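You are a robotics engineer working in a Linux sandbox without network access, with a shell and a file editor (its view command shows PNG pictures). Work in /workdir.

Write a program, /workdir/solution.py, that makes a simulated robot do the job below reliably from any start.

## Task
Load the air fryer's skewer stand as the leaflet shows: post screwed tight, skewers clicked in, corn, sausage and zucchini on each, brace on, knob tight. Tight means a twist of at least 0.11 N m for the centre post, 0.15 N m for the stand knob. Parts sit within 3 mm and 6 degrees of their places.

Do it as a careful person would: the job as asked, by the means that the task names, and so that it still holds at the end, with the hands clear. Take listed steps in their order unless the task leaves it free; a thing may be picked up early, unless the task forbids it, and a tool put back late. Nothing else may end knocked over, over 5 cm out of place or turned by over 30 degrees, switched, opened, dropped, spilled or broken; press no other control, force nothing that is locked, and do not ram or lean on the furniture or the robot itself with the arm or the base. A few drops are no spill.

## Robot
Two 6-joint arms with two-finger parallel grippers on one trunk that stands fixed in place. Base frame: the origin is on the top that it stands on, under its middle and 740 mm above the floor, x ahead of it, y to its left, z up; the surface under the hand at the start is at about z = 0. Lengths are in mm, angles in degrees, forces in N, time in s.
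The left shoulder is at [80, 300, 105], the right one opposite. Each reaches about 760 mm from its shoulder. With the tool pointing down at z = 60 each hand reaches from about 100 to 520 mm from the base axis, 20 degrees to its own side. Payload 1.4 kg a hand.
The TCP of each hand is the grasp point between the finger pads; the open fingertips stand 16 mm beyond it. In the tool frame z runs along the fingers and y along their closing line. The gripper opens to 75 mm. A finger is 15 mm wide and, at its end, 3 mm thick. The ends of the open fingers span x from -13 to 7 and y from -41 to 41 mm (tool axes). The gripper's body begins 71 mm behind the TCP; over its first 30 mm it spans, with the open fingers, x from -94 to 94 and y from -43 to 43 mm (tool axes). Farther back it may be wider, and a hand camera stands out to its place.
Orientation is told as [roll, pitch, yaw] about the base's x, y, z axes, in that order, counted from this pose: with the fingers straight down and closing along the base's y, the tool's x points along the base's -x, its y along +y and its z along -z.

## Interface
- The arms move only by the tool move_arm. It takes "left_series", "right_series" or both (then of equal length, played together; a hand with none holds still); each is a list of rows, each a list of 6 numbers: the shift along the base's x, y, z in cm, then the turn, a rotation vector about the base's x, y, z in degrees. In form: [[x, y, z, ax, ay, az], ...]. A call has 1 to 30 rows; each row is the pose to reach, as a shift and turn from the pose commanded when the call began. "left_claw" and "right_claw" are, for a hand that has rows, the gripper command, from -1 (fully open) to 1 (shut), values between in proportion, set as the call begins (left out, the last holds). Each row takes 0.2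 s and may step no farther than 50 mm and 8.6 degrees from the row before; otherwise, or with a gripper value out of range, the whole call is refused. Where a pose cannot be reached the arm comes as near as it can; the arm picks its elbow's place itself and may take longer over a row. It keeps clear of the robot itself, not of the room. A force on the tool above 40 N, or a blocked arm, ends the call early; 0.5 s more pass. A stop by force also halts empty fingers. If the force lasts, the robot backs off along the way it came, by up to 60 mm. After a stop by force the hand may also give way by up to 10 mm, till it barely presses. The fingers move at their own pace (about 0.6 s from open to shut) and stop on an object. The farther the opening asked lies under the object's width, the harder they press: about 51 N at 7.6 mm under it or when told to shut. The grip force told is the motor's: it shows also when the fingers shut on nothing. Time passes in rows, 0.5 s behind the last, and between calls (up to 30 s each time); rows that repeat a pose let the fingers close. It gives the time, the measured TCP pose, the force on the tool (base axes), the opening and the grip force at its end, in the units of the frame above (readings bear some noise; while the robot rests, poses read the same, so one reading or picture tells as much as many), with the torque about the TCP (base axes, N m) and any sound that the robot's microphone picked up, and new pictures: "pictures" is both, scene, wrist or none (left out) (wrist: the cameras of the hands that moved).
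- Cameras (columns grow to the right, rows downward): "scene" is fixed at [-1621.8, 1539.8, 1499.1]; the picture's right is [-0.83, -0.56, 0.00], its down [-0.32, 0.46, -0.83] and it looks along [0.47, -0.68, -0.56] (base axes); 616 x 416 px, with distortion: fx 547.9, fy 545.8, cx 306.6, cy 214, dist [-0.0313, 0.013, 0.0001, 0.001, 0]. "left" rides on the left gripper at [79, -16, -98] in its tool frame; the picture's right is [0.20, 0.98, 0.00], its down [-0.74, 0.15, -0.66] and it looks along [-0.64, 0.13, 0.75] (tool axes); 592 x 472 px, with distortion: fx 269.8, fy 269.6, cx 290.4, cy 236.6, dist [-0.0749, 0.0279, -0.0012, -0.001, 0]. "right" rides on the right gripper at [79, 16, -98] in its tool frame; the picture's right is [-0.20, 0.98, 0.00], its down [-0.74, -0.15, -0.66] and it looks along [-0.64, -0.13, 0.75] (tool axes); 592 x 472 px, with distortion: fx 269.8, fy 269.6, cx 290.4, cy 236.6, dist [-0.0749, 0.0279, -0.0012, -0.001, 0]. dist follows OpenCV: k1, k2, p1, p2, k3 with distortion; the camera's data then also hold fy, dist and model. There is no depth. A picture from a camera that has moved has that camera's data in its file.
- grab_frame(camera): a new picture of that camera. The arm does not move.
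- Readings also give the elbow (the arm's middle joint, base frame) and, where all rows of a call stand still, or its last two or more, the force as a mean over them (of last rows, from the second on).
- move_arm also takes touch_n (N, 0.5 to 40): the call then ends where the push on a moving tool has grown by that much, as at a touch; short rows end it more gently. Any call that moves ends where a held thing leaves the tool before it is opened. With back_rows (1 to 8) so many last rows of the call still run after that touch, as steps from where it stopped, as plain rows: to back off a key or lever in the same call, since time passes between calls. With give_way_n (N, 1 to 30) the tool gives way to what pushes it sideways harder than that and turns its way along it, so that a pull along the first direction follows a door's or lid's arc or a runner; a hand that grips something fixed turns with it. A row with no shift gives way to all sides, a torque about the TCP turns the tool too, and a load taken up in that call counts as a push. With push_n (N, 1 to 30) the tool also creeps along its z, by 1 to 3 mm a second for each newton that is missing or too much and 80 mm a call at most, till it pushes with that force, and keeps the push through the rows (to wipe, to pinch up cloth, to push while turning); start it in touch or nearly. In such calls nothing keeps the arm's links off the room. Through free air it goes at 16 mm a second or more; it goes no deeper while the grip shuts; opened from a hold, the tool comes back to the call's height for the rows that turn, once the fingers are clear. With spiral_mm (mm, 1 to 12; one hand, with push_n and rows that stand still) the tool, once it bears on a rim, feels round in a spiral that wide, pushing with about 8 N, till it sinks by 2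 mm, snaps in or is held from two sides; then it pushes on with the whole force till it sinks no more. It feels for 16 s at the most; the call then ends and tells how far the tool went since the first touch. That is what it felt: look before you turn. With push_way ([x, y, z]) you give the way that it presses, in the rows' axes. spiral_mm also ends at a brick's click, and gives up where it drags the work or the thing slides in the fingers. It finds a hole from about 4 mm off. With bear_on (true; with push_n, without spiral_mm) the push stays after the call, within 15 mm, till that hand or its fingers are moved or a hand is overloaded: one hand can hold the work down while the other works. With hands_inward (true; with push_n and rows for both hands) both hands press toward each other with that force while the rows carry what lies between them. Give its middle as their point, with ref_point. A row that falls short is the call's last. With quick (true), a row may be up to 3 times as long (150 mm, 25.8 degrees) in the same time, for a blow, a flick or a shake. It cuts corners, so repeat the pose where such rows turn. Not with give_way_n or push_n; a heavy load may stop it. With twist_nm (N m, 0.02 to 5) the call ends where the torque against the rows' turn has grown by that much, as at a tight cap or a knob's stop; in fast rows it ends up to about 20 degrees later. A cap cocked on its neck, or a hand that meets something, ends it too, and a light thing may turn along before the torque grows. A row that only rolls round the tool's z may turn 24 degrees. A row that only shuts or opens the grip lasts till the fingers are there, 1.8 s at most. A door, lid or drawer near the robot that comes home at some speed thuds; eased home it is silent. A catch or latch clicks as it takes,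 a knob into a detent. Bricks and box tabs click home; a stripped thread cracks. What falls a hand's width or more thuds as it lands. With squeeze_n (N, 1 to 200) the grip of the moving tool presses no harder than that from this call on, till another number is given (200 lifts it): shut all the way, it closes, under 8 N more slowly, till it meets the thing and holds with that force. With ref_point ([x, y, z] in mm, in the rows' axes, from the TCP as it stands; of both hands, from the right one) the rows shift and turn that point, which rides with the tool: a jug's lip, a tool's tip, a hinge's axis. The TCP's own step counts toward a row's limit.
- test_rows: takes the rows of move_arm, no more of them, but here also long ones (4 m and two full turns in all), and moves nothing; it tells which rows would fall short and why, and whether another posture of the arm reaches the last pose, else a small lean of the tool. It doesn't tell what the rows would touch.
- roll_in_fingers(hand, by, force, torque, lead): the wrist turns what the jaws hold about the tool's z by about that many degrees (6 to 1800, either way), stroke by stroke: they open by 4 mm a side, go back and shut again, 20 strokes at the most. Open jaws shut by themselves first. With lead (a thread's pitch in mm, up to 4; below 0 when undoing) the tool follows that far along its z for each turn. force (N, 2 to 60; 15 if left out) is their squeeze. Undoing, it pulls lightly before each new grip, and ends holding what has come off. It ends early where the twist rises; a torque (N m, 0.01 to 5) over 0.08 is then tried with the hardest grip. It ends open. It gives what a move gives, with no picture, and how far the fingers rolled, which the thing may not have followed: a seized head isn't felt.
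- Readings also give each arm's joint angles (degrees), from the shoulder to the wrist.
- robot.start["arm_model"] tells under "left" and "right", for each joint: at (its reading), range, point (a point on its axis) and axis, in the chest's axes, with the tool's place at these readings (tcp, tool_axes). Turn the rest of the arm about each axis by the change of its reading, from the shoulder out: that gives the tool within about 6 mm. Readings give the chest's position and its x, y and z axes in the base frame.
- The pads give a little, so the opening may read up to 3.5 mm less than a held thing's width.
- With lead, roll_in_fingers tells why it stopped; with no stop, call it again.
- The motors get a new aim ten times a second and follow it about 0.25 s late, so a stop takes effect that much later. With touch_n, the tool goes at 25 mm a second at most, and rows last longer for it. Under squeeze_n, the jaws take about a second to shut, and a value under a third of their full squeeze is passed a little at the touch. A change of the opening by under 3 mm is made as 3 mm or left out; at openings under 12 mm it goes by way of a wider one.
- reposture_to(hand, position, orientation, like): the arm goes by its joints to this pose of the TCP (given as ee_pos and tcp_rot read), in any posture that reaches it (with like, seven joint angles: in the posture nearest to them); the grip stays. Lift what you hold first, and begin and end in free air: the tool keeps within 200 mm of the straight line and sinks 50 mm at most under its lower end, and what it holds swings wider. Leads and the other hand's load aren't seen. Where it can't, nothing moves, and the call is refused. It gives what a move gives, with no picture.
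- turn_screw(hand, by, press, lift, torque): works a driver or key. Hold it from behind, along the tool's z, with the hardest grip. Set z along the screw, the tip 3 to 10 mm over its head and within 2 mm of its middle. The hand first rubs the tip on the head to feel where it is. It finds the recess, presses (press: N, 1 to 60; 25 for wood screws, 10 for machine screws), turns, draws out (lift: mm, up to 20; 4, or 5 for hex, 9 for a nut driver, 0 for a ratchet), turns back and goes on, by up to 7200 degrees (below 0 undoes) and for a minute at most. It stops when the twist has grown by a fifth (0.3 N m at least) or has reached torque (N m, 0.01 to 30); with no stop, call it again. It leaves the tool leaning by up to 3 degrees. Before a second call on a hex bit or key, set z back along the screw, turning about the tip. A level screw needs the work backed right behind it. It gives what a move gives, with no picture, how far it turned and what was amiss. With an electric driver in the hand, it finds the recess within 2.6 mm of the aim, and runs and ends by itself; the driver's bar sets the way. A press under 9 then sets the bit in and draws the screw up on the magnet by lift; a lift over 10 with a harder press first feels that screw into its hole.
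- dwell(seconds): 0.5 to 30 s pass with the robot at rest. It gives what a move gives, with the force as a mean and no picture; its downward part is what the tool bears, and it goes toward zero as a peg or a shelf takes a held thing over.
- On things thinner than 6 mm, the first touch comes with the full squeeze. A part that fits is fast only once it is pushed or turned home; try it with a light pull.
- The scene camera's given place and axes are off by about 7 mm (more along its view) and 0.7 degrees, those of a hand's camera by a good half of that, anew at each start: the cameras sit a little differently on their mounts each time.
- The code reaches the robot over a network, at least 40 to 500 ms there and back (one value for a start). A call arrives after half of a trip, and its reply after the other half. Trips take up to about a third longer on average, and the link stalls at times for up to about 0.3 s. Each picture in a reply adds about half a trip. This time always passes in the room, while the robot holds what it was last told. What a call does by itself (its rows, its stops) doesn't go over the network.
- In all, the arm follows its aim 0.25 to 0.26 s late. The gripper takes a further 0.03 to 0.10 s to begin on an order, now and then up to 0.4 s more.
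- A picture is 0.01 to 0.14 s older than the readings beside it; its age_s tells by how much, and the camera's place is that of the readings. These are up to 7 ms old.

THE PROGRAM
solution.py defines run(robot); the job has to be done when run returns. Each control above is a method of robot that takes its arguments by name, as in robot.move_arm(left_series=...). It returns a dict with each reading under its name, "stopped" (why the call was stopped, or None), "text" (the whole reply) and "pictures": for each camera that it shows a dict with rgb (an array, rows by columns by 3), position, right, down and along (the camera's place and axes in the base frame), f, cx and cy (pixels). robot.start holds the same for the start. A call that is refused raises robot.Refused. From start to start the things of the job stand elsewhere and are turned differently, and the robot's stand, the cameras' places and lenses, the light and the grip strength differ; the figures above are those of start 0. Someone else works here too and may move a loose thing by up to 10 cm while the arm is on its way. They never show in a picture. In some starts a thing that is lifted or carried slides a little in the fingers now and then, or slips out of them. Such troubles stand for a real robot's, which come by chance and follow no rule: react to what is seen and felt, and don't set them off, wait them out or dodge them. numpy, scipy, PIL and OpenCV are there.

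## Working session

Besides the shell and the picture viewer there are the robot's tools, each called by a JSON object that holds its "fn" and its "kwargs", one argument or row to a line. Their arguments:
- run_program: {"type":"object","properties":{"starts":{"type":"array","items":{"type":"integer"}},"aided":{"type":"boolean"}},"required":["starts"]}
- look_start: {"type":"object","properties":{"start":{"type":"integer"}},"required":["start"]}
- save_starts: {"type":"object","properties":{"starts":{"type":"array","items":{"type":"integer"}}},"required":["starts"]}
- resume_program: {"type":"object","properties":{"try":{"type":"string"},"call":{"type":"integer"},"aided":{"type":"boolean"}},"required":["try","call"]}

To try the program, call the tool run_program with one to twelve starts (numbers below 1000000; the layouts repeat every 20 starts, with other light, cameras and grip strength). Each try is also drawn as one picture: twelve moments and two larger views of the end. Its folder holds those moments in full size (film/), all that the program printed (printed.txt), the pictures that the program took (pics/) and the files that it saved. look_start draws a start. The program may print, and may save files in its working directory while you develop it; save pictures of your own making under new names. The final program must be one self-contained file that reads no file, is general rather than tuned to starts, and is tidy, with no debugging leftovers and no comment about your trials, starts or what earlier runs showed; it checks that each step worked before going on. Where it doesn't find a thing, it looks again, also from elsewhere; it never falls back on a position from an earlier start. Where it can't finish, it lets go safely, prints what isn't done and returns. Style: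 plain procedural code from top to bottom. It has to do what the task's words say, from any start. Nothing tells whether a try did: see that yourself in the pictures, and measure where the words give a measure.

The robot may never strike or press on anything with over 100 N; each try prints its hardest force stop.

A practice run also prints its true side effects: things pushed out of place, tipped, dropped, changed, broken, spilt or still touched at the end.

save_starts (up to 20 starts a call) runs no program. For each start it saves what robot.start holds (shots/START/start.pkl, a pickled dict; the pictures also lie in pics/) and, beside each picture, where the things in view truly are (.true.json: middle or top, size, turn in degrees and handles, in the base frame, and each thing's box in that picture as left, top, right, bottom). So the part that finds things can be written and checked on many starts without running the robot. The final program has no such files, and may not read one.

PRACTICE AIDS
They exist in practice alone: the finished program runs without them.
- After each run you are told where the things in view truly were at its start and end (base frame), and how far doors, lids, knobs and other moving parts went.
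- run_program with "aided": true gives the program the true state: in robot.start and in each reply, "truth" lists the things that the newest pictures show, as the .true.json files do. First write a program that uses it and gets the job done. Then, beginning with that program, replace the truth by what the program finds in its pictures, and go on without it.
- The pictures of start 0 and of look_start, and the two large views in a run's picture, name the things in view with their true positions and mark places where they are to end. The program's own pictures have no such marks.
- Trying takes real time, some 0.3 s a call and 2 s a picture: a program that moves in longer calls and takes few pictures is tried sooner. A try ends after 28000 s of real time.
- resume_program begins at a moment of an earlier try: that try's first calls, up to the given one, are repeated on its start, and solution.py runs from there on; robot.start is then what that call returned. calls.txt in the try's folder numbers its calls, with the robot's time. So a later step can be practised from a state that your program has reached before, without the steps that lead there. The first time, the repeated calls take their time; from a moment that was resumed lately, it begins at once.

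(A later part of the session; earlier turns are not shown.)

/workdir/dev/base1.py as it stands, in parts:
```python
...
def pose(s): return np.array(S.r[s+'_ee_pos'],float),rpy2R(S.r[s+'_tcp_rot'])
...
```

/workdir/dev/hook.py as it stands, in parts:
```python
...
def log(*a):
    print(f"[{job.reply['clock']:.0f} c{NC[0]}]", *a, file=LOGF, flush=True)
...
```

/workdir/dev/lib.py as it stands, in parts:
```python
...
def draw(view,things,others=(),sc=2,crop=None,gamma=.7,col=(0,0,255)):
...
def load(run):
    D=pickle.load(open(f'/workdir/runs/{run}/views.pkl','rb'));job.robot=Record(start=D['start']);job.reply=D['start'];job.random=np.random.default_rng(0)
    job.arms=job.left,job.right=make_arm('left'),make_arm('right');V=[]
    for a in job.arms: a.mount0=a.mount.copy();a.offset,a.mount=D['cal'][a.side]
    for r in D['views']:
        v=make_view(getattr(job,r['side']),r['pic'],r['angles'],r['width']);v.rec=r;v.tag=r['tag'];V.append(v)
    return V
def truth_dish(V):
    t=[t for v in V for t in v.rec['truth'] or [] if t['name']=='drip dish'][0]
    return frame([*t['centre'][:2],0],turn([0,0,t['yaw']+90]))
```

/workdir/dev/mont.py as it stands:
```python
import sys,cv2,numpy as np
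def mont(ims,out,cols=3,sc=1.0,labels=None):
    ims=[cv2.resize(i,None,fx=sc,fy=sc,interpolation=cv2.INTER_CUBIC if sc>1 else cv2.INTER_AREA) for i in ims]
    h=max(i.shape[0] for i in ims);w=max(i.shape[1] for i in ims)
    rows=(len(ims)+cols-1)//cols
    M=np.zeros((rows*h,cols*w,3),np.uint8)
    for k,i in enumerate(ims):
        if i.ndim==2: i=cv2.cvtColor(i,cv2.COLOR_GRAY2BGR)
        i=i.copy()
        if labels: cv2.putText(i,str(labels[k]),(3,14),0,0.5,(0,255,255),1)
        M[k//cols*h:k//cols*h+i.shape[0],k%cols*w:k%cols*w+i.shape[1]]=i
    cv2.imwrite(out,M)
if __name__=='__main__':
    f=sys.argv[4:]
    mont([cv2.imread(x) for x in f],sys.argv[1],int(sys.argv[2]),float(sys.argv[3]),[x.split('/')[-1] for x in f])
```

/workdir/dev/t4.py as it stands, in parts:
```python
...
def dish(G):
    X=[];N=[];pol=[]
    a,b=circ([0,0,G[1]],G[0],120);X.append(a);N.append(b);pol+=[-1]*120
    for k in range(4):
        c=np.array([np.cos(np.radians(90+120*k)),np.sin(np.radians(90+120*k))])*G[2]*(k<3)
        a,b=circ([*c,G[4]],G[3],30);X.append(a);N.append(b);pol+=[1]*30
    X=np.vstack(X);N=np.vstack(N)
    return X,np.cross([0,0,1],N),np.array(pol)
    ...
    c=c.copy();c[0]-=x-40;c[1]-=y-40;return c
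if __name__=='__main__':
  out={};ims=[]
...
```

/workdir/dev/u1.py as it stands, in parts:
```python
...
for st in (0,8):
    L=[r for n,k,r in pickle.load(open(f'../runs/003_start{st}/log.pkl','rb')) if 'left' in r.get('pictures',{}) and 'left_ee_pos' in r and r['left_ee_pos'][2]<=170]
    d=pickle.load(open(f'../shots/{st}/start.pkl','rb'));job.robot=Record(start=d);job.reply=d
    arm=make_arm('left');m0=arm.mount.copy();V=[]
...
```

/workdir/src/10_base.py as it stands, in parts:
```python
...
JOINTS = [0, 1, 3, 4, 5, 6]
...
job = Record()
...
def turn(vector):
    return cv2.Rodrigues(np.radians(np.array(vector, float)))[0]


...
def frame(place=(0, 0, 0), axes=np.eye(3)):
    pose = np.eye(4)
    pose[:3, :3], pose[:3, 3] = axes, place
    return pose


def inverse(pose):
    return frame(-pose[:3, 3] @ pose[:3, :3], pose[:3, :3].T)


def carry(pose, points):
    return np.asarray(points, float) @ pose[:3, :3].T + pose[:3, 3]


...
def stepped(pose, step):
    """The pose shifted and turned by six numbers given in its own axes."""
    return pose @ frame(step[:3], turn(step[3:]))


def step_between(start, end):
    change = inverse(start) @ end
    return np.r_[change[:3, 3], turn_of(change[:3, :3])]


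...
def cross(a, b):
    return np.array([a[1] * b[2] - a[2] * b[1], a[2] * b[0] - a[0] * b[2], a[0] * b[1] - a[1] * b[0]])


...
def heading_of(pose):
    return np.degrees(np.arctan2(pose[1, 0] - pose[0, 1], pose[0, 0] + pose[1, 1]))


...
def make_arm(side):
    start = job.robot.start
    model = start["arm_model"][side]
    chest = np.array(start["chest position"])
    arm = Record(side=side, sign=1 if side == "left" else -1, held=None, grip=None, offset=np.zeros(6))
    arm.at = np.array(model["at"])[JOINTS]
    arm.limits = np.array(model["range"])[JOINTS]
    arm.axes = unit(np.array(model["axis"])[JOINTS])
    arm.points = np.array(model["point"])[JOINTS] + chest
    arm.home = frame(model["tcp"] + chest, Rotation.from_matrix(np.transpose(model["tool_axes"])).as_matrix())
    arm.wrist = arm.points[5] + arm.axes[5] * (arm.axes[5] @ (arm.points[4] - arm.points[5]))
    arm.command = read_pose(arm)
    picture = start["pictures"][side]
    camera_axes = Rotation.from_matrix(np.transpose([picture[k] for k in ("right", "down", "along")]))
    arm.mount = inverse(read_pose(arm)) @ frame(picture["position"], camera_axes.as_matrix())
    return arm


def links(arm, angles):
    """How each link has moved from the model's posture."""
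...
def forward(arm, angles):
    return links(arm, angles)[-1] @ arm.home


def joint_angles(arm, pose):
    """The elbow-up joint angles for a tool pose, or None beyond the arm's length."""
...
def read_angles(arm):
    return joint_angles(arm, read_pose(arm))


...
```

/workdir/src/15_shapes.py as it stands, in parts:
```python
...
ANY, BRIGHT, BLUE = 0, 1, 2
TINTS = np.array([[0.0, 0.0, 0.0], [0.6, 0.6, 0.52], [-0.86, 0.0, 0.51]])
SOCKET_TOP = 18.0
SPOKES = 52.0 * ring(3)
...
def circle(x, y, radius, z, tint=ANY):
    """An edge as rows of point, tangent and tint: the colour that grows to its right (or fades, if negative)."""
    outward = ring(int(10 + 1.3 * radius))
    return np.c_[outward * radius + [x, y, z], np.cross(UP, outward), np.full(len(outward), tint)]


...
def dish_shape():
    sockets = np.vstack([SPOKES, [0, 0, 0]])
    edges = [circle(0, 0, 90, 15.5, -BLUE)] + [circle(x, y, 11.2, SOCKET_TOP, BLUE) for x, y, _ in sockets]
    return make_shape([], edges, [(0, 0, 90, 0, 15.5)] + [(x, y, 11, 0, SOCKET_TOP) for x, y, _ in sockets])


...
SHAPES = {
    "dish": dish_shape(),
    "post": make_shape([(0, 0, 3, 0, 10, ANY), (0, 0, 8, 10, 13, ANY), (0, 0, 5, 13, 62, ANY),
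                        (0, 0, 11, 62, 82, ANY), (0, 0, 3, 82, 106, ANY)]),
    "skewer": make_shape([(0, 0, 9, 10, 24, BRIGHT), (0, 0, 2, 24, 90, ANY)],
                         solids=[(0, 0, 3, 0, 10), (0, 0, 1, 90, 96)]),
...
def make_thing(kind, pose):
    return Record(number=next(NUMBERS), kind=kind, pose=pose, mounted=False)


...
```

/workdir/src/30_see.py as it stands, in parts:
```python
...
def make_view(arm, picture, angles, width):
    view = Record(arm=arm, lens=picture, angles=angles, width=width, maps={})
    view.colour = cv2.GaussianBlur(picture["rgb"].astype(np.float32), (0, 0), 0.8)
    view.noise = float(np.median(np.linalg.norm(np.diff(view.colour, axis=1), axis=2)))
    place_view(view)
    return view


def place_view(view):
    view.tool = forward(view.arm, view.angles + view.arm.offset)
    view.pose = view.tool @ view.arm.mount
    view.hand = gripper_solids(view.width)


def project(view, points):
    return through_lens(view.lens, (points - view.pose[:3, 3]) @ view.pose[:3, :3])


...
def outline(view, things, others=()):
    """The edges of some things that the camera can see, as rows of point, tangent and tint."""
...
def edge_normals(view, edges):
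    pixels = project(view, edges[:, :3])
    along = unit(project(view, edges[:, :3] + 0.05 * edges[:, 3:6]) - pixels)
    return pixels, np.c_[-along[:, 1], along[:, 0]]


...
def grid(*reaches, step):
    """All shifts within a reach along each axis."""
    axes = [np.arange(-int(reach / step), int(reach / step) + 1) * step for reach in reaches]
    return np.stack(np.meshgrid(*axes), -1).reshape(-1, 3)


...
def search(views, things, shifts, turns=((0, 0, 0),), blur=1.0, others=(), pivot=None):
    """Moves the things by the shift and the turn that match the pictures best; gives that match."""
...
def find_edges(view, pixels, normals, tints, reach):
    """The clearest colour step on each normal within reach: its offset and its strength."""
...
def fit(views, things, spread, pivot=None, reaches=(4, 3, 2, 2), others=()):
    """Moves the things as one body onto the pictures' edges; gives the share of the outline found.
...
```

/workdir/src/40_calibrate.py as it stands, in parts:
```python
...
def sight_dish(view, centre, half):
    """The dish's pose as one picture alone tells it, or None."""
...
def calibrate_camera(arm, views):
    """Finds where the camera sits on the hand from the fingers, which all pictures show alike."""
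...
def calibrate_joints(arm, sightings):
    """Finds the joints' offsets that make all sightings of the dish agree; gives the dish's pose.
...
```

View /workdir/pics/a.png

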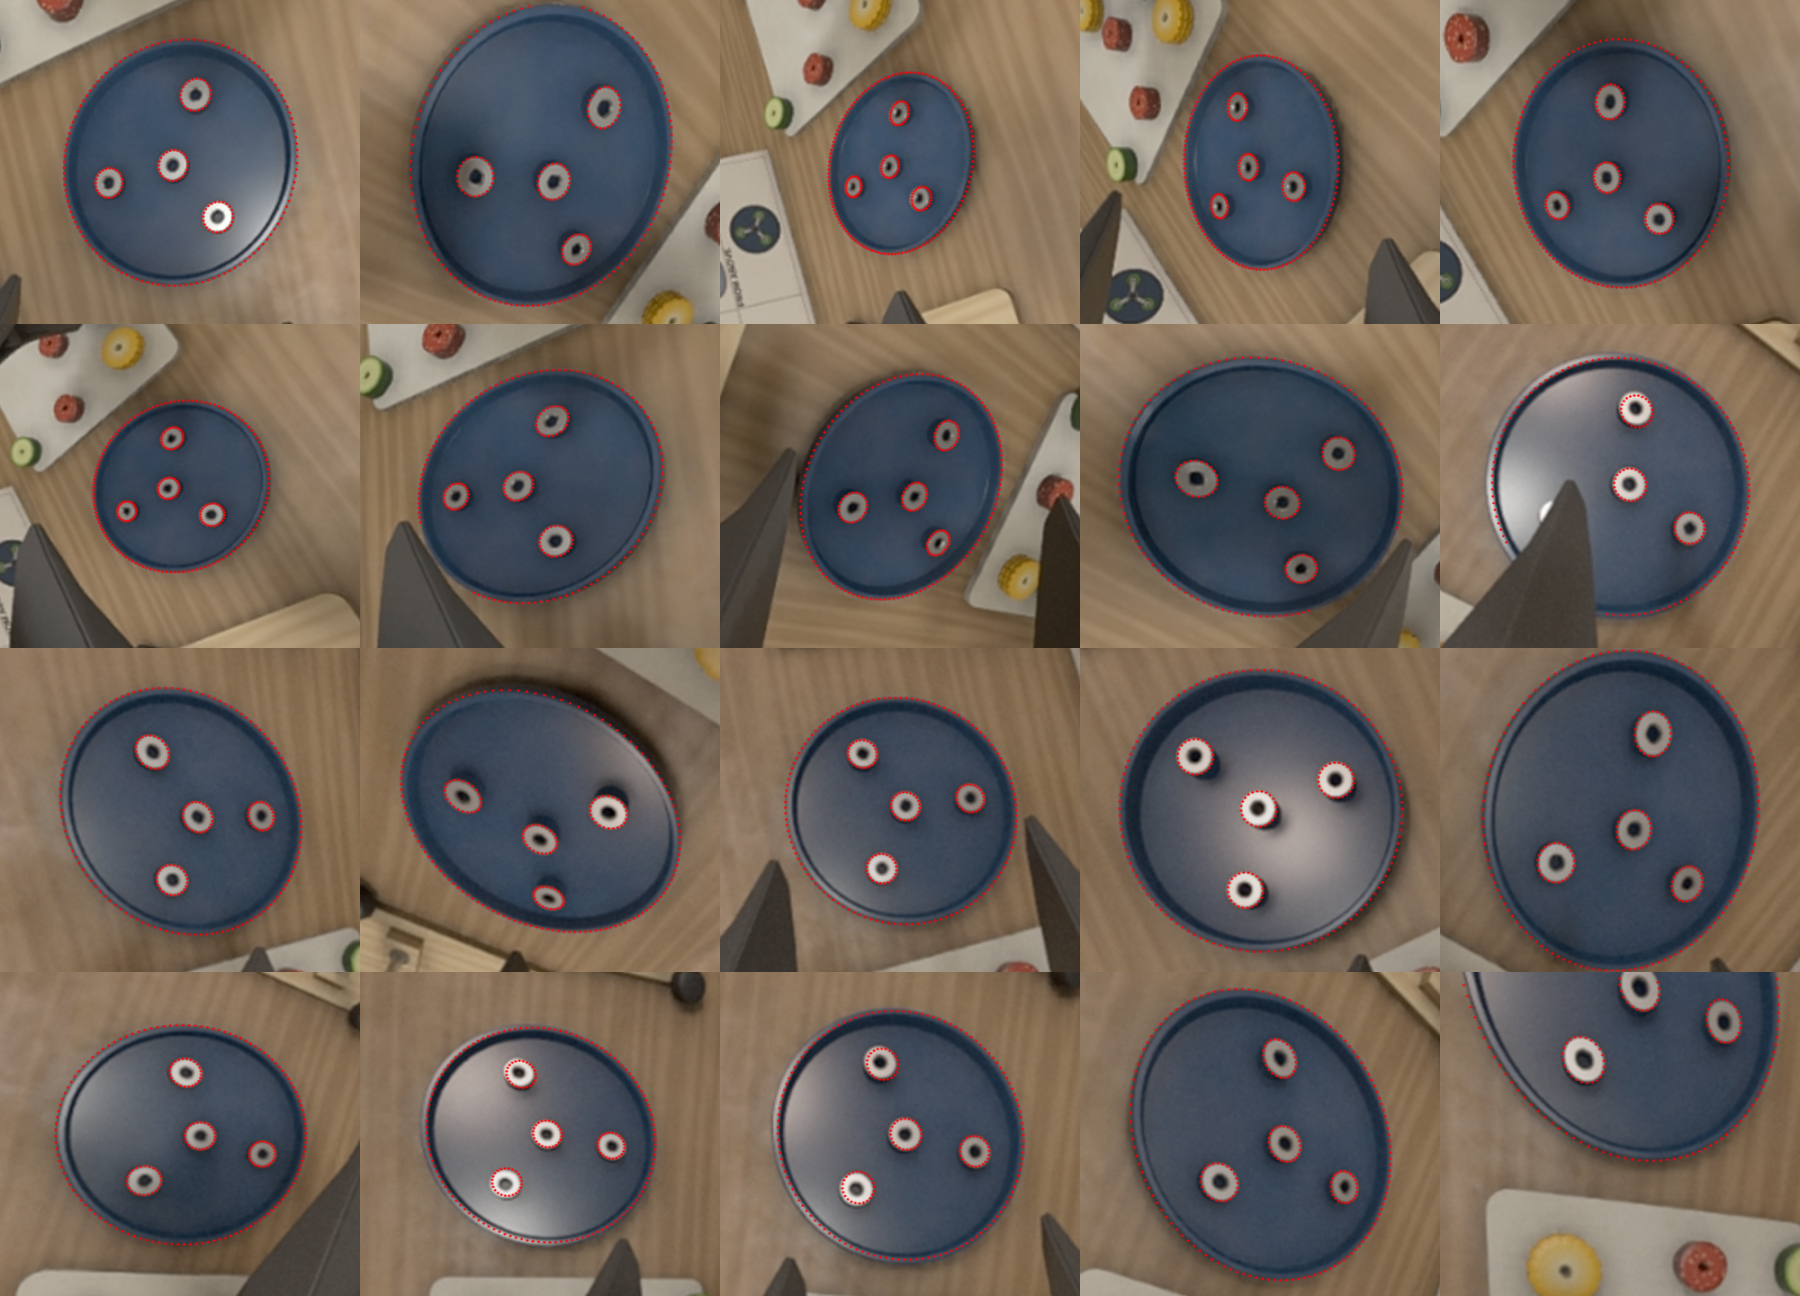

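```bash
cd /workdir/dev; cat > u3.py <<'E'
from lib import *
def gather(V,dish,reach):
    M=[]
    for v in V:
        e=outline(v,[dish])
        if len(e)<150: continue
        u,n=edge_normals(v,e);o,s=find_edges(v,u,n,e[:,6].astype(int),reach)
        M.append((v,carry(inverse(dish.pose),e[:,:3]),u+o[:,None]*n,n,(s/v.noise-1).clip(0,3)/3))
    return M
def grav(arm,q):
    ch=links(arm,q);P=[carry(c,p) for c,p in zip(ch,arm.points)];tcp=forward(arm,q)
    cs=[(P[1]+P[2])/2,(P[2]+P[3])/2,P[4],carry(tcp,[-30,0,-110])];ms=[1.2,1.0,.6,.8]
    out=np.zeros(6)
    for j in range(1,6):
        ax=ch[j][:3,:3]@arm.axes[j]
        out[j]=sum(ax@cross(c-P[j],np.array([0,0,-9.8*m]))/1000 for c,m in list(zip(cs,ms))[min(j-1,3):])
    return out
def calib(V,T,name):
    arm=V[0].arm
    S=[]
    for v in V:
        p=sight_dish(v,T[:3,3],80)
        if p is not None: S.append((v.angles,inverse(v.pose)@p));v.ok=True
        else: v.ok=False
    V=[v for v in V if v.ok]
    d,_=calibrate_joints(arm,S);m0=arm.mount.copy()
    for v in V: v.g=grav(arm,v.angles)
    for mode,pri in (('off',{}),('mount',{'m':[4,4,4,.3,.3,.3]}),('grav',{'g':[1e-3,1,1,1,1,1]}),('all',{'m':[4,4,4,.3,.3,.3],'g':[1e-3,1,1,1,1,1],'z':[5,1,1]})):
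        x=np.r_[arm.offset,d[:2,3],heading_of(d),np.zeros(15)]
        sg=np.r_[.01,4,4,4,4,4,1e3,1e3,1e3,pri.get('m',[1e-3]*6),pri.get('g',[1e-4]*6),pri.get('z',[1e-3]*3)]
        dp=lambda x:frame([x[6],x[7],x[21]],turn([x[22],x[23],0])@turn([0,0,x[8]]))
        cam=lambda v,x:forward(arm,v.angles+x[:6]+x[15:21]*v.g)@stepped(m0,x[9:15])
        for reach in (4,2,2):
            for v in V: v.pose=cam(v,x)
            M=gather(V,make_thing('dish',dp(x)),reach)
            def res(x):
                R=[]
                for v,P,e,n,w in M:
                    v.pose=cam(v,x);R.append(((project(v,carry(dp(x),P))-e)*n).sum(1)*w)
                return np.r_[np.concatenate(R),3*x/sg]
            s=least_squares(res,x,loss='soft_l1',f_scale=reach/4,x_scale='jac',max_nfev=8);x=s.x
        r=s.fun[:-24]
        print(name,mode,len(M),'rms %.3f'%(1.48*np.median(np.abs(r))),'off',x[:6],'dish',x[6:9],'mount',x[9:15],'g',x[15:21],'z',x[21:])
    b=np.array([60,300*arm.sign]);ang=lambda p:np.degrees(np.arctan2(*(p-b)[::-1]))
    print('   truth radial %.1f got %.1f'%(np.linalg.norm(T[:2,3]-b),np.linalg.norm(d[:2,3]-b)),'yaw-bearing truth %.1f got %.1f'%((heading_of(T)-ang(T[:2,3]))%120,(heading_of(d)-ang(d[:2,3]))%120),T[:2,3],heading_of(T))
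if __name__=='__main__':
  V=load('006_start22');T=truth_dish(V)
  for s in ('left','right'): calib([v for v in V if v.arm.side==s],T,s)
  for st in (0,8):
    L=[r for n,k,r in pickle.load(open(f'../runs/003_start{st}/log.pkl','rb')) if 'left' in r.get('pictures',{}) and 'left_ee_pos' in r and r['left_ee_pos'][2]<=170]
    d=pickle.load(open(f'../shots/{st}/start.pkl','rb'));job.robot=Record(start=d);job.reply=d
    arm=make_arm('left');V=[]
    for r in L[1:]:
        job.reply=r;V.append(make_view(arm,r['pictures']['left'],read_angles(arm),75.));V[-1].rec=r
    calibrate_camera(arm,V[:8]);[place_view(v) for v in V]
    calib(V[:24],truth_dish(V),st)
E
time python3 u3.py
```

```text
left off 10 rms 0.481 off [ 0.    0.26 -0.67 -3.06  0.6  -2.92] dish [313.62 -79.2   -5.16] mount [-0.  0.  0.  0. -0. -0.] g [ 0.  0. -0. -0.  0.  0.] z [-0. -0. -0.]
left mount 10 rms 0.456 off [ 0.    0.44 -0.82 -2.85  0.75 -2.9 ] dish [313.39 -77.48  -4.99] mount [ 1.37  2.16 -0.35  0.23 -0.22 -0.16] g [ 0.  0. -0. -0.  0.  0.] z [-0. -0. -0.]
left grav 11 rms 0.531 off [ 0.   -0.46 -0.04 -3.19  0.55 -2.81] dish [312.17 -78.11  -5.04] mount [-0.  0.  0.  0. -0. -0.] g [-0.    0.06 -0.01 -0.01  0.36  0.23] z [-0. -0. -0.]
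left all 11 rms 0.449 off [ 0.   -1.7   2.92 -4.65  0.53 -2.83] dish [312.27 -79.08  -5.  ] mount [ 2.08  1.83 -0.76  0.16 -0.25 -0.2 ] g [-0.    0.1  -0.26  0.23 -0.1   0.69] z [-0.37 -1.25 -0.51]
   truth radial 447.5 got 454.7 yaw-bearing truth 52.9 got 51.0 [298. -79.] -5.0
right off 14 rms 0.664 off [ 0.    0.45 -0.08  2.86  0.43  0.99] dish [286.4  -78.62  -5.05] mount [-0.  0. -0. -0. -0. -0.] g [ 0. -0.  0.  0.  0. -0.] z [0. 0. 0.]
right mount 14 rms 0.548 off [ 0.   -0.41  0.86  2.29  0.24  1.14] dish [285.57 -77.82  -4.82] mount [ 3.59 -1.28  0.56 -0.17 -0.5  -0.43] g [ 0. -0.  0.  0. -0. -0.] z [0. 0. 0.]
right grav 14 rms 0.616 off [ 0.   -0.09  0.22  2.59  0.53  1.12] dish [285.83 -79.88  -5.1 ] mount [ 0.  0. -0. -0. -0. -0.] g [-0.    0.05  0.01  0.3   0.24  1.96] z [-0. -0.  0.]
right all 14 rms 0.480 off [ 0.   -0.42  2.1   1.5   0.38  1.12] dish [285.76 -78.57  -4.67] mount [ 3.79 -0.63  1.02 -0.04 -0.53 -0.38] g [ 0.    0.01 -0.11  0.35 -0.03  0.28] z [-3.22  0.2   1.03]
   truth radial 324.8 got 316.3 yaw-bearing truth 72.1 got 70.7 [298. -79.] -5.0
0 off 24 rms 0.828 off [ 0.   -0.25  0.06 -4.11  0.62  2.96] dish [292.33  47.33  -2.7 ] mount [-0. -0. -0.  0. -0.  0.] g [ 0.  0. -0. -0. -0. -0.] z [-0. -0.  0.]
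0 mount 24 rms 0.679 off [ 0.    0.11 -0.29 -3.95  0.59  2.72] dish [292.17  46.94  -2.94] mount [-0.99  0.25 -1.25  0.05  0.14  0.11] g [-0.  0. -0. -0. -0. -0.] z [-0. -0.  0.]
0 grav 24 rms 0.790 off [ 0.   -2.05  1.48 -4.27  0.65  3.04] dish [289.6   50.46  -2.63] mount [-0. -0. -0.  0.  0.  0.] g [ 0.    0.15 -0.09  0.23  0.06 -0.02] z [-0. -0.  0.]
0 all 24 rms 0.630 off [-0.   -3.63  3.14 -4.5   0.31  3.1 ] dish [286.43  51.42  -2.73] mount [-0.33  2.31 -2.14  0.17  0.05  0.04] g [-0.    0.21 -0.23  0.09  0.12 -0.12] z [ 4.69 -0.92  0.11]
   truth radial 329.2 got 344.5 yaw-bearing truth 46.7 got 44.2 [273.  49.] -3.0000000000000004
8 off 24 rms 0.859 off [ 0.   -0.27  1.07 -0.95  0.3  -2.68] dish [296.1  -13.02  10.93] mount [-0. -0. -0.  0. -0.  0.] g [-0.  0.  0.  0. -0. -0.] z [-0. -0.  0.]
8 mount 24 rms 0.812 off [ 0.   -0.07  0.72 -0.44  0.27 -3.03] dish [294.73 -11.79  10.48] mount [ 0.28 -1.47 -1.05 -0.26 -0.1  -0.06] g [ 0.  0.  0.  0. -0. -0.] z [-0. -0.  0.]
8 grav 24 rms 0.838 off [ 0.   -1.54  0.72 -1.06  0.31 -2.79] dish [294.95 -11.31  10.84] mount [-0. -0. -0.  0. -0. -0.] g [ 0.    0.11  0.17  0.17 -0.91 -0.02] z [ 0. -0.  0.]
8 all 24 rms 0.716 off [ 0.   -2.26  3.06 -0.76  0.04 -2.86] dish [291.95  -9.74  10.59] mount [ 0.87 -3.68  0.71 -0.28 -0.18 -0.11] g [ 0.    0.14 -0.3   0.94  1.19 -0.02] z [-0.05 -0.55  0.17]
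   truth radial 393.0 got 392.0 yaw-bearing truth 64.3 got 63.4 [295. -15.] 11.0
real	0m28.266s
user	0m41.293s
sys	0m0.495s
```

```bash
cd /workdir/dev; cat > u4.py <<'E'
from lib import *
import lib
V=load('006_start22');T=truth_dish(V)
sets=[[v for v in V if v.arm.side==s and v.tag=='cal'] for s in ('left','right')];Ts=[T,T]
for st in (0,8):
    L=[r for n,k,r in pickle.load(open(f'../runs/003_start{st}/log.pkl','rb')) if 'left' in r.get('pictures',{}) and 'left_ee_pos' in r and r['left_ee_pos'][2]<=170]
    d=pickle.load(open(f'../shots/{st}/start.pkl','rb'));job.robot=Record(start=d);job.reply=d
    arm=make_arm('left');W=[]
    for r in L[1:16]:
        job.reply=r;W.append(make_view(arm,r['pictures']['left'],read_angles(arm),75.));W[-1].rec=r
    calibrate_camera(arm,W[:8]);[place_view(v) for v in W];sets.append(W);Ts.append(truth_dish(W))
def shape(rim,sock,hole,zr=15.5,rs=11.2):
    S=np.vstack([SPOKES,[0,0,0]])
    e=[circle(0,0,90,zr,rim)]+[circle(x,y,rs,18,sock) for x,y,_ in S]+[circle(x,y,4.3,18,BRIGHT) for x,y,_ in S if hole]
    SHAPES['dish'].edges=np.vstack(e)
for tint,sock,hole,zr,rs in (([-.86,0,.51],BLUE,0,15.5,11.2),([-.62,-.1,.78],-BRIGHT,0,15.5,11.1),([-.62,-.1,.78],-BRIGHT,1,15.5,11.1),([-.72,0,.69],-BRIGHT,0,15.5,11.1),([-.72,0,.69],-BRIGHT,0,15,11.1),([-.72,0,.69],-BRIGHT,0,16,11.1),([-.72,0,.69],-BRIGHT,0,14.5,11.1)):
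    TINTS[2]=tint;shape(-BLUE,sock,hole,zr,rs);out=[]
    for W,T in zip(sets,Ts):
        S=[]
        for v in W:
            v.maps={};p=sight_dish(v,T[:3,3],80)
            if p is not None: S.append((v.angles,inverse(v.pose)@p))
        o=W[0].arm.offset.copy();d,m=calibrate_joints(W[0].arm,S);out.append('%d med %.1f mean %.1f max %.1f tilt %.2f'%(len(S),np.median(m),m.mean(),m.max(),W[0].arm.offset[1:4].sum()));W[0].arm.offset=o
    print(tint,sock,hole,zr,' | '.join(out))
E
time python3 u4.py
cat > u5.py <<'E'
from lib import *
V=load(sys.argv[1]);T=truth_dish(V);ims=[]
for v in V:
    if v.tag in('cal','scan'): continue
    M=v.rec['things'][0][1];C=frame([0,0,0],turn([0,0,(heading_of(M)-heading_of(T)+60)%120-60]))
    k,p,_,_=[t for t in v.rec['things'] if t[0]==v.tag][0];t=make_thing(k,C@p);p0=t.pose.copy()
    s=search([v],[t],grid(8,8,4,step=1),grid(0,0,6,step=2) if k=='brace' else [(0,0,0)])
    sh=fit([v],[t],[3,3,2,.5,.5,3]);print(k,round(s,2),round(sh,2),step_between(p0,t.pose))
    ims.append(draw(v,[t],sc=4,crop=(440,600 if k in('post','skewer','brace') else 300)))
mont(ims[:8],'../pics/a.png',4);mont(ims[8:],'../pics/b.png',4)
E
python3 u5.py 006_start22
```

```text
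[-0.86, 0, 0.51] 2 0 15.5 9 med 1.7 mean 4.0 max 17.0 tilt -3.04 | 10 med 2.3 mean 6.8 max 20.6 tilt 2.61 | 15 med 1.4 mean 1.6 max 2.5 tilt -4.05 | 15 med 1.8 mean 1.9 max 3.9 tilt 0.02
[-0.62, -0.1, 0.78] -1 0 15.5 9 med 1.7 mean 3.7 max 16.3 tilt -3.08 | 10 med 1.7 mean 2.1 max 4.8 tilt 2.66 | 14 med 1.4 mean 1.6 max 2.6 tilt -3.96 | 15 med 1.6 mean 1.9 max 3.9 tilt 0.11
[-0.62, -0.1, 0.78] -1 1 15.5 9 med 1.9 mean 3.7 max 16.1 tilt -3.08 | 10 med 1.5 mean 2.0 max 4.6 tilt 2.67 | 14 med 1.6 mean 1.7 max 2.7 tilt -3.89 | 15 med 1.7 mean 1.9 max 3.9 tilt 0.18
[-0.72, 0, 0.69] -1 0 15.5 9 med 1.9 mean 3.9 max 16.3 tilt -3.04 | 10 med 1.4 mean 2.1 max 4.7 tilt 2.67 | 14 med 1.4 mean 1.6 max 2.5 tilt -3.99 | 15 med 1.6 mean 1.9 max 3.9 tilt 0.09
[-0.72, 0, 0.69] -1 0 15 9 med 1.9 mean 4.0 max 16.3 tilt -2.98 | 10 med 1.5 mean 2.2 max 5.0 tilt 2.76 | 14 med 1.4 mean 1.6 max 2.4 tilt -4.13 | 15 med 1.8 mean 1.9 max 3.8 tilt -0.06
[-0.72, 0, 0.69] -1 0 16 9 med 1.7 mean 3.8 max 16.3 tilt -3.11 | 10 med 1.4 mean 2.0 max 4.2 tilt 2.58 | 14 med 1.4 mean 1.6 max 2.5 tilt -4.07 | 15 med 1.6 mean 1.9 max 4.0 tilt -0.00
[-0.72, 0, 0.69] -1 0 14.5 9 med 2.1 mean 4.1 max 15.8 tilt -3.02 | 10 med 1.6 mean 2.8 max 7.6 tilt 2.73 | 14 med 1.6 mean 2.0 max 5.6 tilt -4.29 | 15 med 1.9 mean 2.0 max 3.9 tilt -0.23
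brace 0.41 0.61 [-12.54   4.49   1.81  -0.2    0.43  -0.06]
brace 0.29 0.7 [-13.15   3.99   2.79  -0.2    0.43  -0.19]
post 0.39 0.62 [ 3.11  1.63 -2.21  0.12  0.39 -0.  ]
skewer 0.58 0.78 [ 3.61  2.04 -5.18 -0.22  0.41  0.  ]
skewer 0.49 0.62 [ 3.77  3.82 -2.26 -0.04 -0.02  0.  ]
skewer 0.47 0.7 [ 2.82  5.72 -3.65  0.26  0.44 -0.  ]
corn 0.52 0.73 [-4.64 -0.16 -0.98 -0.03  0.1  -0.  ]
corn 0.58 0.59 [ 1.   -5.1  -2.4  -0.15 -0.03 -0.  ]
corn 0.54 0.61 [ 4.34  0.9  -1.05  0.05  0.2   0.  ]
sausage 0.48 0.65 [-1.3   5.58 -2.15  0.08  0.04  0.  ]
sausage 0.47 0.7 [-3.   -1.   -2.65 -0.11 -0.01  0.  ]
sausage 0.46 0.63 [ 2.65 -3.94 -1.95  0.02  0.04 -0.  ]
zucchini 0.65 0.66 [-1.94 -4.84 -6.22  0.13 -0.05 -0.  ]
zucchini 0.6 0.67 [ 3.14  4.19 -2.58  0.06 -0.02 -0.  ]
real	0m52.181s
user	0m51.654s
sys	0m0.692s
```

View /workdir/pics/a.png

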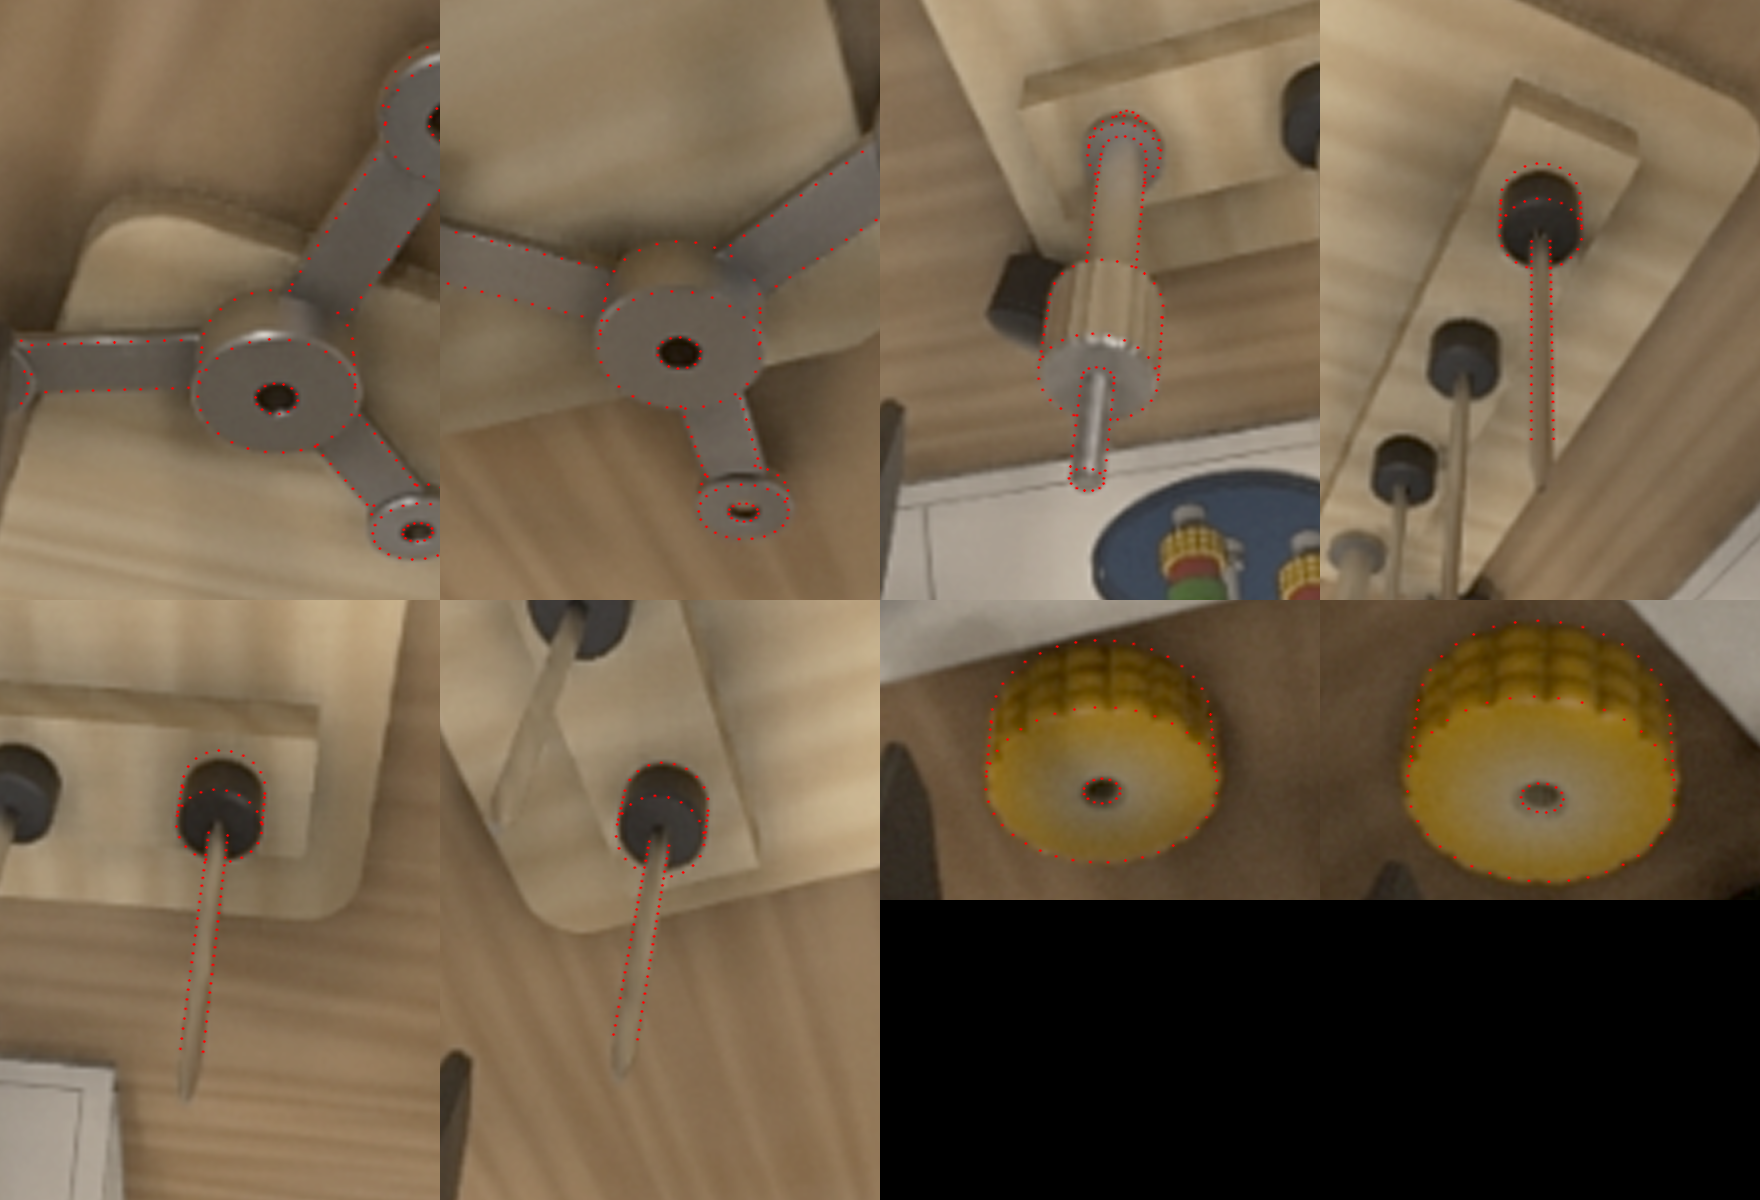

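```bash
cd /workdir/dev; cat > u6.py <<'E'
from lib import *
V=load(sys.argv[1])
for v in V[:24]:
    P=v.lens;c=frame(P['position'],Rotation.from_matrix(np.transpose([P[k] for k in('right','down','along')])).as_matrix())
    print(v.rec['call'],joint_angles(v.arm,c@inverse(v.arm.mount0))-v.angles,P['age_s'])
E
python3 u6.py 006_start22; sed -n 1,24p ../runs/006_start22/calls.txt | cut -c1-200
```

```text
5 [-0.13  0.23 -0.29  0.1  -0.06 -0.24] 0.048
8 [-0.06 -0.25  0.57 -0.28  0.18 -0.15] 0.02
11 [-0.36  0.14 -0.24  0.07 -0.28 -0.32] 0.033
13 [-0.1   0.16 -0.23  0.12 -0.07 -0.19] 0.018
15 [-0.06  0.24 -0.38  0.17 -0.   -0.2 ] 0.029
17 [-0.14  0.47 -0.91  0.54 -0.1  -0.28] 0.041
19 [-0.32  0.15 -0.27  0.1  -0.29 -0.32] 0.018
22 [-0.17 -0.18  0.33 -0.19  0.07 -0.3 ] 0.032
24 [-0.04 -0.59  1.17 -0.55  0.15 -0.14] 0.042
28 [ 0.06  0.08 -0.01 -0.04 -0.13  0.  ] 0.029
30 [-0.18 -0.02  0.14 -0.15 -0.27  0.  ] 0.053
33 [ 0.25 -0.07 -0.03 -0.06  0.03  0.32] 0.021
36 [ 0.11 -0.1   0.12 -0.16 -0.12  0.22] 0.033
38 [-0.02 -0.06  0.19 -0.17 -0.15  0.08] 0.048
40 [-0.02 -0.03  0.05 -0.03 -0.05  0.04] 0.047
42 [ 0.05  0.1  -0.05 -0.09 -0.11  0.04] 0.035
44 [ 0.04 -0.05  0.22 -0.12 -0.17  0.04] 0.036
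46 [ 0.08  0.03  0.11 -0.11 -0.12  0.11] 0.047
48 [ 0.05  0.05  0.   -0.07 -0.1   0.09] 0.022
50 [-0.1   0.18 -0.08  0.07 -0.14 -0.12] 0.022
52 [-0.04 -0.    0.17  0.02 -0.22 -0.08] 0.052
54 [-0.02 -0.06  0.15 -0.08 -0.14  0.02] 0.05
57 [ 0.09 -0.13  0.1  -0.09 -0.02  0.18] 0.031
60 [-0.03 -0.02  0.09 -0.03 -0.19  0.  ] 0.043
1 1.9 s move_arm
2 3.9 s move_arm
3 6.2 s move_arm
4 13.3 s move_arm
5 13.3 s grab_frame
6 20.5 s move_arm
7 21.3 s move_arm
8 21.3 s grab_frame
9 28.2 s move_arm
10 30.6 s move_arm
11 30.6 s grab_frame
12 34.2 s move_arm
13 34.3 s grab_frame
14 38.1 s move_arm
15 38.2 s grab_frame
16 40.6 s move_arm
17 40.7 s grab_frame
18 43.3 s move_arm
19 43.3 s grab_frame
20 50.5 s move_arm
21 52.1 s move_arm
22 52.1 s grab_frame
23 54.8 s move_arm
24 55.1 s grab_frame
```

```bash
cd /workdir/dev; cat > u6.py <<'E'
from lib import *
V=load(sys.argv[1])
for v in V[:14]+V[-16:-6]:
    P=v.lens;c=frame(P['position'],Rotation.from_matrix(np.transpose([P[k] for k in('right','down','along')])).as_matrix())
    print(v.arm.side,v.rec['call'],step_between(v.arm.mount0,inverse(forward(v.arm,v.angles))@c),P['age_s'],v.angles)
a=job.left;print(a.axes,a.points,a.home)
rng=np.random.default_rng(0)
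for i in range(5):
    q=a.at+rng.uniform(-40,40,6);print(step_between(forward(a,q),forward(a,joint_angles(a,forward(a,q)))),joint_angles(a,forward(a,q))-q)
E
python3 u6.py 006_start22
```

```text
left 5 [-0.85  0.41 -0.    0.02 -0.09  0.08] 0.048 [29.19  0.3  83.7  77.06 61.75 95.27]
left 8 [-0.91 -0.87 -0.08  0.2  -0.06  0.07] 0.02 [ 59.82   0.73  83.73  75.04  87.81 -93.85]
left 11 [-0.61  0.24 -0.11 -0.01 -0.08  0.08] 0.033 [ 68.39 -44.78 100.48  69.56  97.37 104.71]
left 13 [-0.53  0.51 -0.15  0.01 -0.08  0.05] 0.018 [ 23.36 -29.99 120.14  62.44  46.6   56.31]
left 15 [-0.67  0.03 -0.07 -0.04 -0.09  0.13] 0.029 [ 60.33  -6.83  82.3   73.58  96.79 100.21]
left 17 [-0.62  0.45 -0.17 -0.02 -0.08  0.15] 0.041 [40.07 -3.43 45.97 83.68 60.94 84.59]
left 19 [-1.05  0.61  0.04  0.03 -0.16  0.1 ] 0.018 [ 41.05 -30.48 119.85  28.21  74.02 105.52]
left 22 [-0.77 -0.61 -0.37  0.15 -0.1   0.11] 0.032 [  50.46  -13.9   110.39   52.67   97.26 -108.28]
left 24 [-1.07 -0.83 -0.52  0.17 -0.05  0.11] 0.042 [ 61.39  23.64  48.26  80.53 109.39 -75.26]
right 28 [ 0.22 -0.06  0.1   0.15  0.01 -0.  ] 0.029 [  9.46   0.77 102.11  73.87  42.31  50.25]
right 30 [ 0.26  0.02  0.31  0.13 -0.11  0.06] 0.053 [ 29.53 -39.07 105.58  65.34  87.65 107.39]
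right 33 [ 0.13  0.77  0.51 -0.02 -0.1  -0.03] 0.021 [  28.52  -19.15  105.99   82.58   75.45 -101.31]
right 36 [-0.18 -0.09 -0.13  0.17 -0.05  0.02] 0.033 [ -2.63 -36.26 122.56  71.    45.27  94.6 ]
right 38 [-0.09  0.19  0.19  0.15 -0.03  0.06] 0.048 [-13.92  -6.54 110.03  62.04  52.17  92.24]
left 77 [-0.75  0.28 -0.21  0.04 -0.15  0.08] 0.028 [ 12.15  -6.85 102.42  69.29  59.63  93.85]
left 80 [-0.75 -1.   -0.25  0.23 -0.03  0.02] 0.027 [   9.14  -13.14  100.95   79.98  123.93 -110.22]
left 83 [-0.26 -0.3  -0.54  0.13  0.05  0.11] 0.046 [  7.75 -13.43 129.51  63.51  79.99 -69.18]
left 85 [-0.7   0.32  0.08  0.06 -0.04 -0.01] 0.035 [ 13.35 -13.21 129.78  62.88  98.14  74.92]
left 87 [-0.14 -0.13 -0.14  0.09 -0.    0.16] 0.048 [28.33  9.86 85.63 72.55 89.31  3.36]
left 89 [-0.41 -0.3  -0.39  0.14  0.    0.07] 0.042 [  6.4    7.6   90.32  81.57  80.06 -67.93]
left 91 [-0.05 -0.15 -0.19  0.09 -0.02  0.13] 0.035 [ 7.46 -0.66 99.49 69.38 88.44  2.61]
left 93 [-0.54 -0.06  0.25  0.01 -0.1   0.04] 0.029 [ 9.48  6.63 91.17 81.81 98.09 74.48]
right 96 [-0.06  0.36  0.23  0.12  0.01  0.04] 0.034 [-22.82  14.87 100.7   58.01  98.32  69.74]
right 98 [ 0.06  0.62  0.03  0.1  -0.01  0.1 ] 0.041 [-24.38   8.75 109.95  44.5   89.53  -0.55]
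[[ 0.    0.   -1.  ]
 [ 0.01  1.    0.  ]
 [ 0.01  1.    0.  ]
 [ 0.01  1.    0.  ]
 [ 1.   -0.01 -0.03]
 [ 0.03  0.01  1.  ]] [[ 59.8 300.   64. ]
 [ 79.8 299.8 104.9]
 [192.7 299.  343.6]
 [444.7 297.1 354.1]
 [482.  296.8 279. ]
 [441.5 296.9 244.8]] [[ -1.    -0.    -0.03 393.7 ]
 [ -0.     1.    -0.01 295.9 ]
 [  0.03  -0.01  -1.   115.2 ]
 [  0.     0.     0.     1.  ]]
[ 0.   -0.   -0.01 -0.    0.    0.  ] [ 0. -0.  0. -0.  0.  0.]
[ 0.    0.   -0.01  0.    0.    0.  ] [ 0.  0. -0.  0. -0.  0.]
[ 0.   -0.   -0.01 -0.    0.    0.  ] [ 0. -0. -0.  0.  0.  0.]
[ 0. -0. -0. -0.  0.  0.] [ 0. -0.  0.  0.  0.  0.]
[ 0.   -0.   -0.01 -0.    0.    0.  ] [ 0.  0. -0.  0. -0.  0.]
```

```bash
cd /workdir; python3 - <<'E'
s=open('src/15_shapes.py').read()
s=s.replace("[-0.86, 0.0, 0.51]","[-0.68, -0.04, 0.73]").replace("circle(x, y, 11.2, SOCKET_TOP, BLUE)","circle(x, y, 11.1, SOCKET_TOP, -BRIGHT)")
s=s.replace("(0, 0, 9, 10, 24, BRIGHT), (0, 0, 2, 24, 90, ANY)","(0, 0, 9, 10, 22, BRIGHT), (0, 0, 1.8, 22, 90, ANY)")
open('src/15_shapes.py','w').write(s)
E
cd dev; cat > u7.py <<'E'
from lib import *
def campose(P): return frame(P['position'],Rotation.from_matrix(np.transpose([P[k] for k in('right','down','along')])).as_matrix())
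V=load('006_start22');T=truth_dish(V)
sets=[[v for v in V if v.arm.side==s and v.tag=='cal'] for s in ('left','right')];Ts=[T,T]
for st in (0,8):
    L=[r for n,k,r in pickle.load(open(f'../runs/003_start{st}/log.pkl','rb')) if 'left' in r.get('pictures',{}) and 'left_ee_pos' in r and r['left_ee_pos'][2]<=170]
    d=pickle.load(open(f'../shots/{st}/start.pkl','rb'));job.robot=Record(start=d);job.reply=d
    arm=make_arm('left');W=[];arm.mount0=arm.mount.copy()
    for r in L[1:]:
        job.reply=r;W.append(make_view(arm,r['pictures']['left'],read_angles(arm),75.));W[-1].rec=r
    calibrate_camera(arm,W[:8]);[place_view(v) for v in W];sets.append(W);Ts.append(truth_dish(W))
    for v in W[:6]: print(v.angles,np.array(v.rec['left_joint angles'])[JOINTS]-v.angles,joint_angles(arm,campose(v.lens)@inverse(arm.mount0))-v.angles)
for W,T in zip(sets,Ts):
    S=[];arm=W[0].arm
    for v in W:
        p=sight_dish(v,T[:3,3],80)
        if p is not None: S.append((v,inverse(v.pose)@p))
    for mode in ('ee','cam','q'):
        if mode=='q' and 'left_joint angles' not in W[0].rec: continue
        Q=[v.angles if mode=='ee' else joint_angles(arm,campose(v.lens)@inverse(arm.mount0)) if mode=='cam' else np.array(v.rec['left_joint angles'])[JOINTS] for v,_ in S]
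        d,m=calibrate_joints(arm,[(q,s) for q,(_,s) in zip(Q,S)])
        E=np.array([step_between(d,forward(arm,q+arm.offset)@arm.mount@s) for q,(_,s) in zip(Q,S)]);E[:,5]=(E[:,5]+60)%120-60
        print(mode,arm.offset,1.48*np.median(np.abs(E),0),E.std(0))
E
python3 u7.py
```

```text
[ 40.92   3.25 117.5   40.22  87.69  11.23] [-0.02 -0.05  0.1  -0.02 -0.09 -0.03] [-0.03 -0.08  0.11 -0.09 -0.03 -0.06]
[51.39 15.26 86.15 71.23 92.   18.83] [-0.09 -0.06  0.05 -0.03  0.   -0.03] [-0.08 -0.06  0.03 -0.03 -0.04 -0.12]
[ 53.    13.03 103.45  55.33 112.39  59.47] [ 0.   -0.03 -0.05  0.07  0.01 -0.07] [-0.01  0.11 -0.09  0.04 -0.01 -0.02]
[ 42.58  13.13 103.51  56.54  74.98 -38.79] [ 0.02 -0.03 -0.01  0.06  0.02  0.09] [-0.11 -0.13  0.16 -0.05 -0.   -0.09]
[ 52.52   2.64 102.08  64.13 102.02  20.3 ] [-0.02  0.06  0.02  0.07 -0.02  0.  ] [-0.03 -0.02  0.06 -0.07 -0.03 -0.07]
[ 52.05   2.57 104.07  57.21  94.24  30.58] [ 0.05  0.03  0.03 -0.01  0.06 -0.08] [ 0.03 -0.    0.07 -0.11  0.06 -0.06]
[ 46.47  15.6  102.74  42.35  89.4   16.65] [-0.07 -0.1   0.16 -0.05 -0.   -0.05] [ 0.04 -0.11  0.14 -0.08 -0.03  0.08]
[53.99 31.77 62.13 78.71 92.27 21.41] [ 0.01 -0.07  0.07 -0.01  0.03 -0.01] [ 0.04 -0.1   0.12  0.   -0.03  0.11]
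[ 56.23  27.49  84.53  61.44 112.77  62.68] [-0.03 -0.09  0.17 -0.04 -0.07 -0.08] [-0.01 -0.08  0.09  0.01 -0.02 -0.01]
[ 47.38  26.06  86.45  60.11  75.32 -33.98] [ 0.02 -0.06  0.05 -0.01 -0.02 -0.02] [ 0.04 -0.11  0.12 -0.1  -0.06  0.16]
[ 56.12  17.91  83.43  68.36 103.67  23.69] [-0.02 -0.01  0.07  0.04  0.03  0.01] [ 0.04 -0.08  0.07 -0.02  0.01  0.04]
[55.23 16.61 87.66 59.52 94.48 33.62] [ 0.07 -0.01  0.04 -0.02  0.02 -0.02] [ 0.08 -0.02 -0.01  0.02  0.08  0.1 ]
ee [-0.    0.87 -1.74 -2.19  0.99 -2.96] [0.86 1.06 0.65 0.45 0.26 0.1 ] [3.14 1.07 1.59 0.23 0.24 0.27]
cam [ 0.    0.94 -1.86 -2.18  1.16 -2.7 ] [1.18 1.09 0.89 0.34 0.37 0.16] [3.17 1.11 1.45 0.2  0.26 0.28]
ee [ 0.   -0.61  0.55  2.72  0.69  0.79] [0.67 0.8  1.03 0.16 0.22 0.15] [1.16 0.64 0.78 0.16 0.18 0.17]
cam [ 0.   -0.46  0.4   2.76  0.78  0.64] [0.64 0.73 1.16 0.16 0.21 0.21] [1.39 0.73 0.88 0.13 0.17 0.17]
ee [-0.    0.24 -0.61 -3.64  0.87  2.83] [0.37 0.99 0.44 0.26 0.28 0.2 ] [0.53 0.93 0.44 0.22 0.25 4.78]
cam [ 0.    0.24 -0.62 -3.6   0.84  2.66] [0.57 0.62 0.33 0.25 0.22 0.25] [0.55 0.71 0.37 0.25 0.22 4.79]
q [-0.    0.26 -0.63 -3.64  0.86  2.85] [0.45 1.02 0.46 0.2  0.25 0.25] [0.61 0.96 0.47 0.21 0.25 4.79]
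ee [-0.   -0.24  0.98 -0.68  0.51 -3.04] [0.94 0.79 0.62 0.22 0.21 0.28] [0.89 0.84 0.63 0.21 0.2  0.27]
cam [-0.   -0.2   0.94 -0.67  0.53 -3.14] [1.05 1.09 0.66 0.21 0.25 0.29] [1.03 0.93 0.64 0.24 0.22 0.27]
q [-0.   -0.12  0.8  -0.6   0.51 -2.99] [0.89 0.83 0.75 0.22 0.24 0.3 ] [0.93 0.83 0.67 0.2  0.2  0.27]
```

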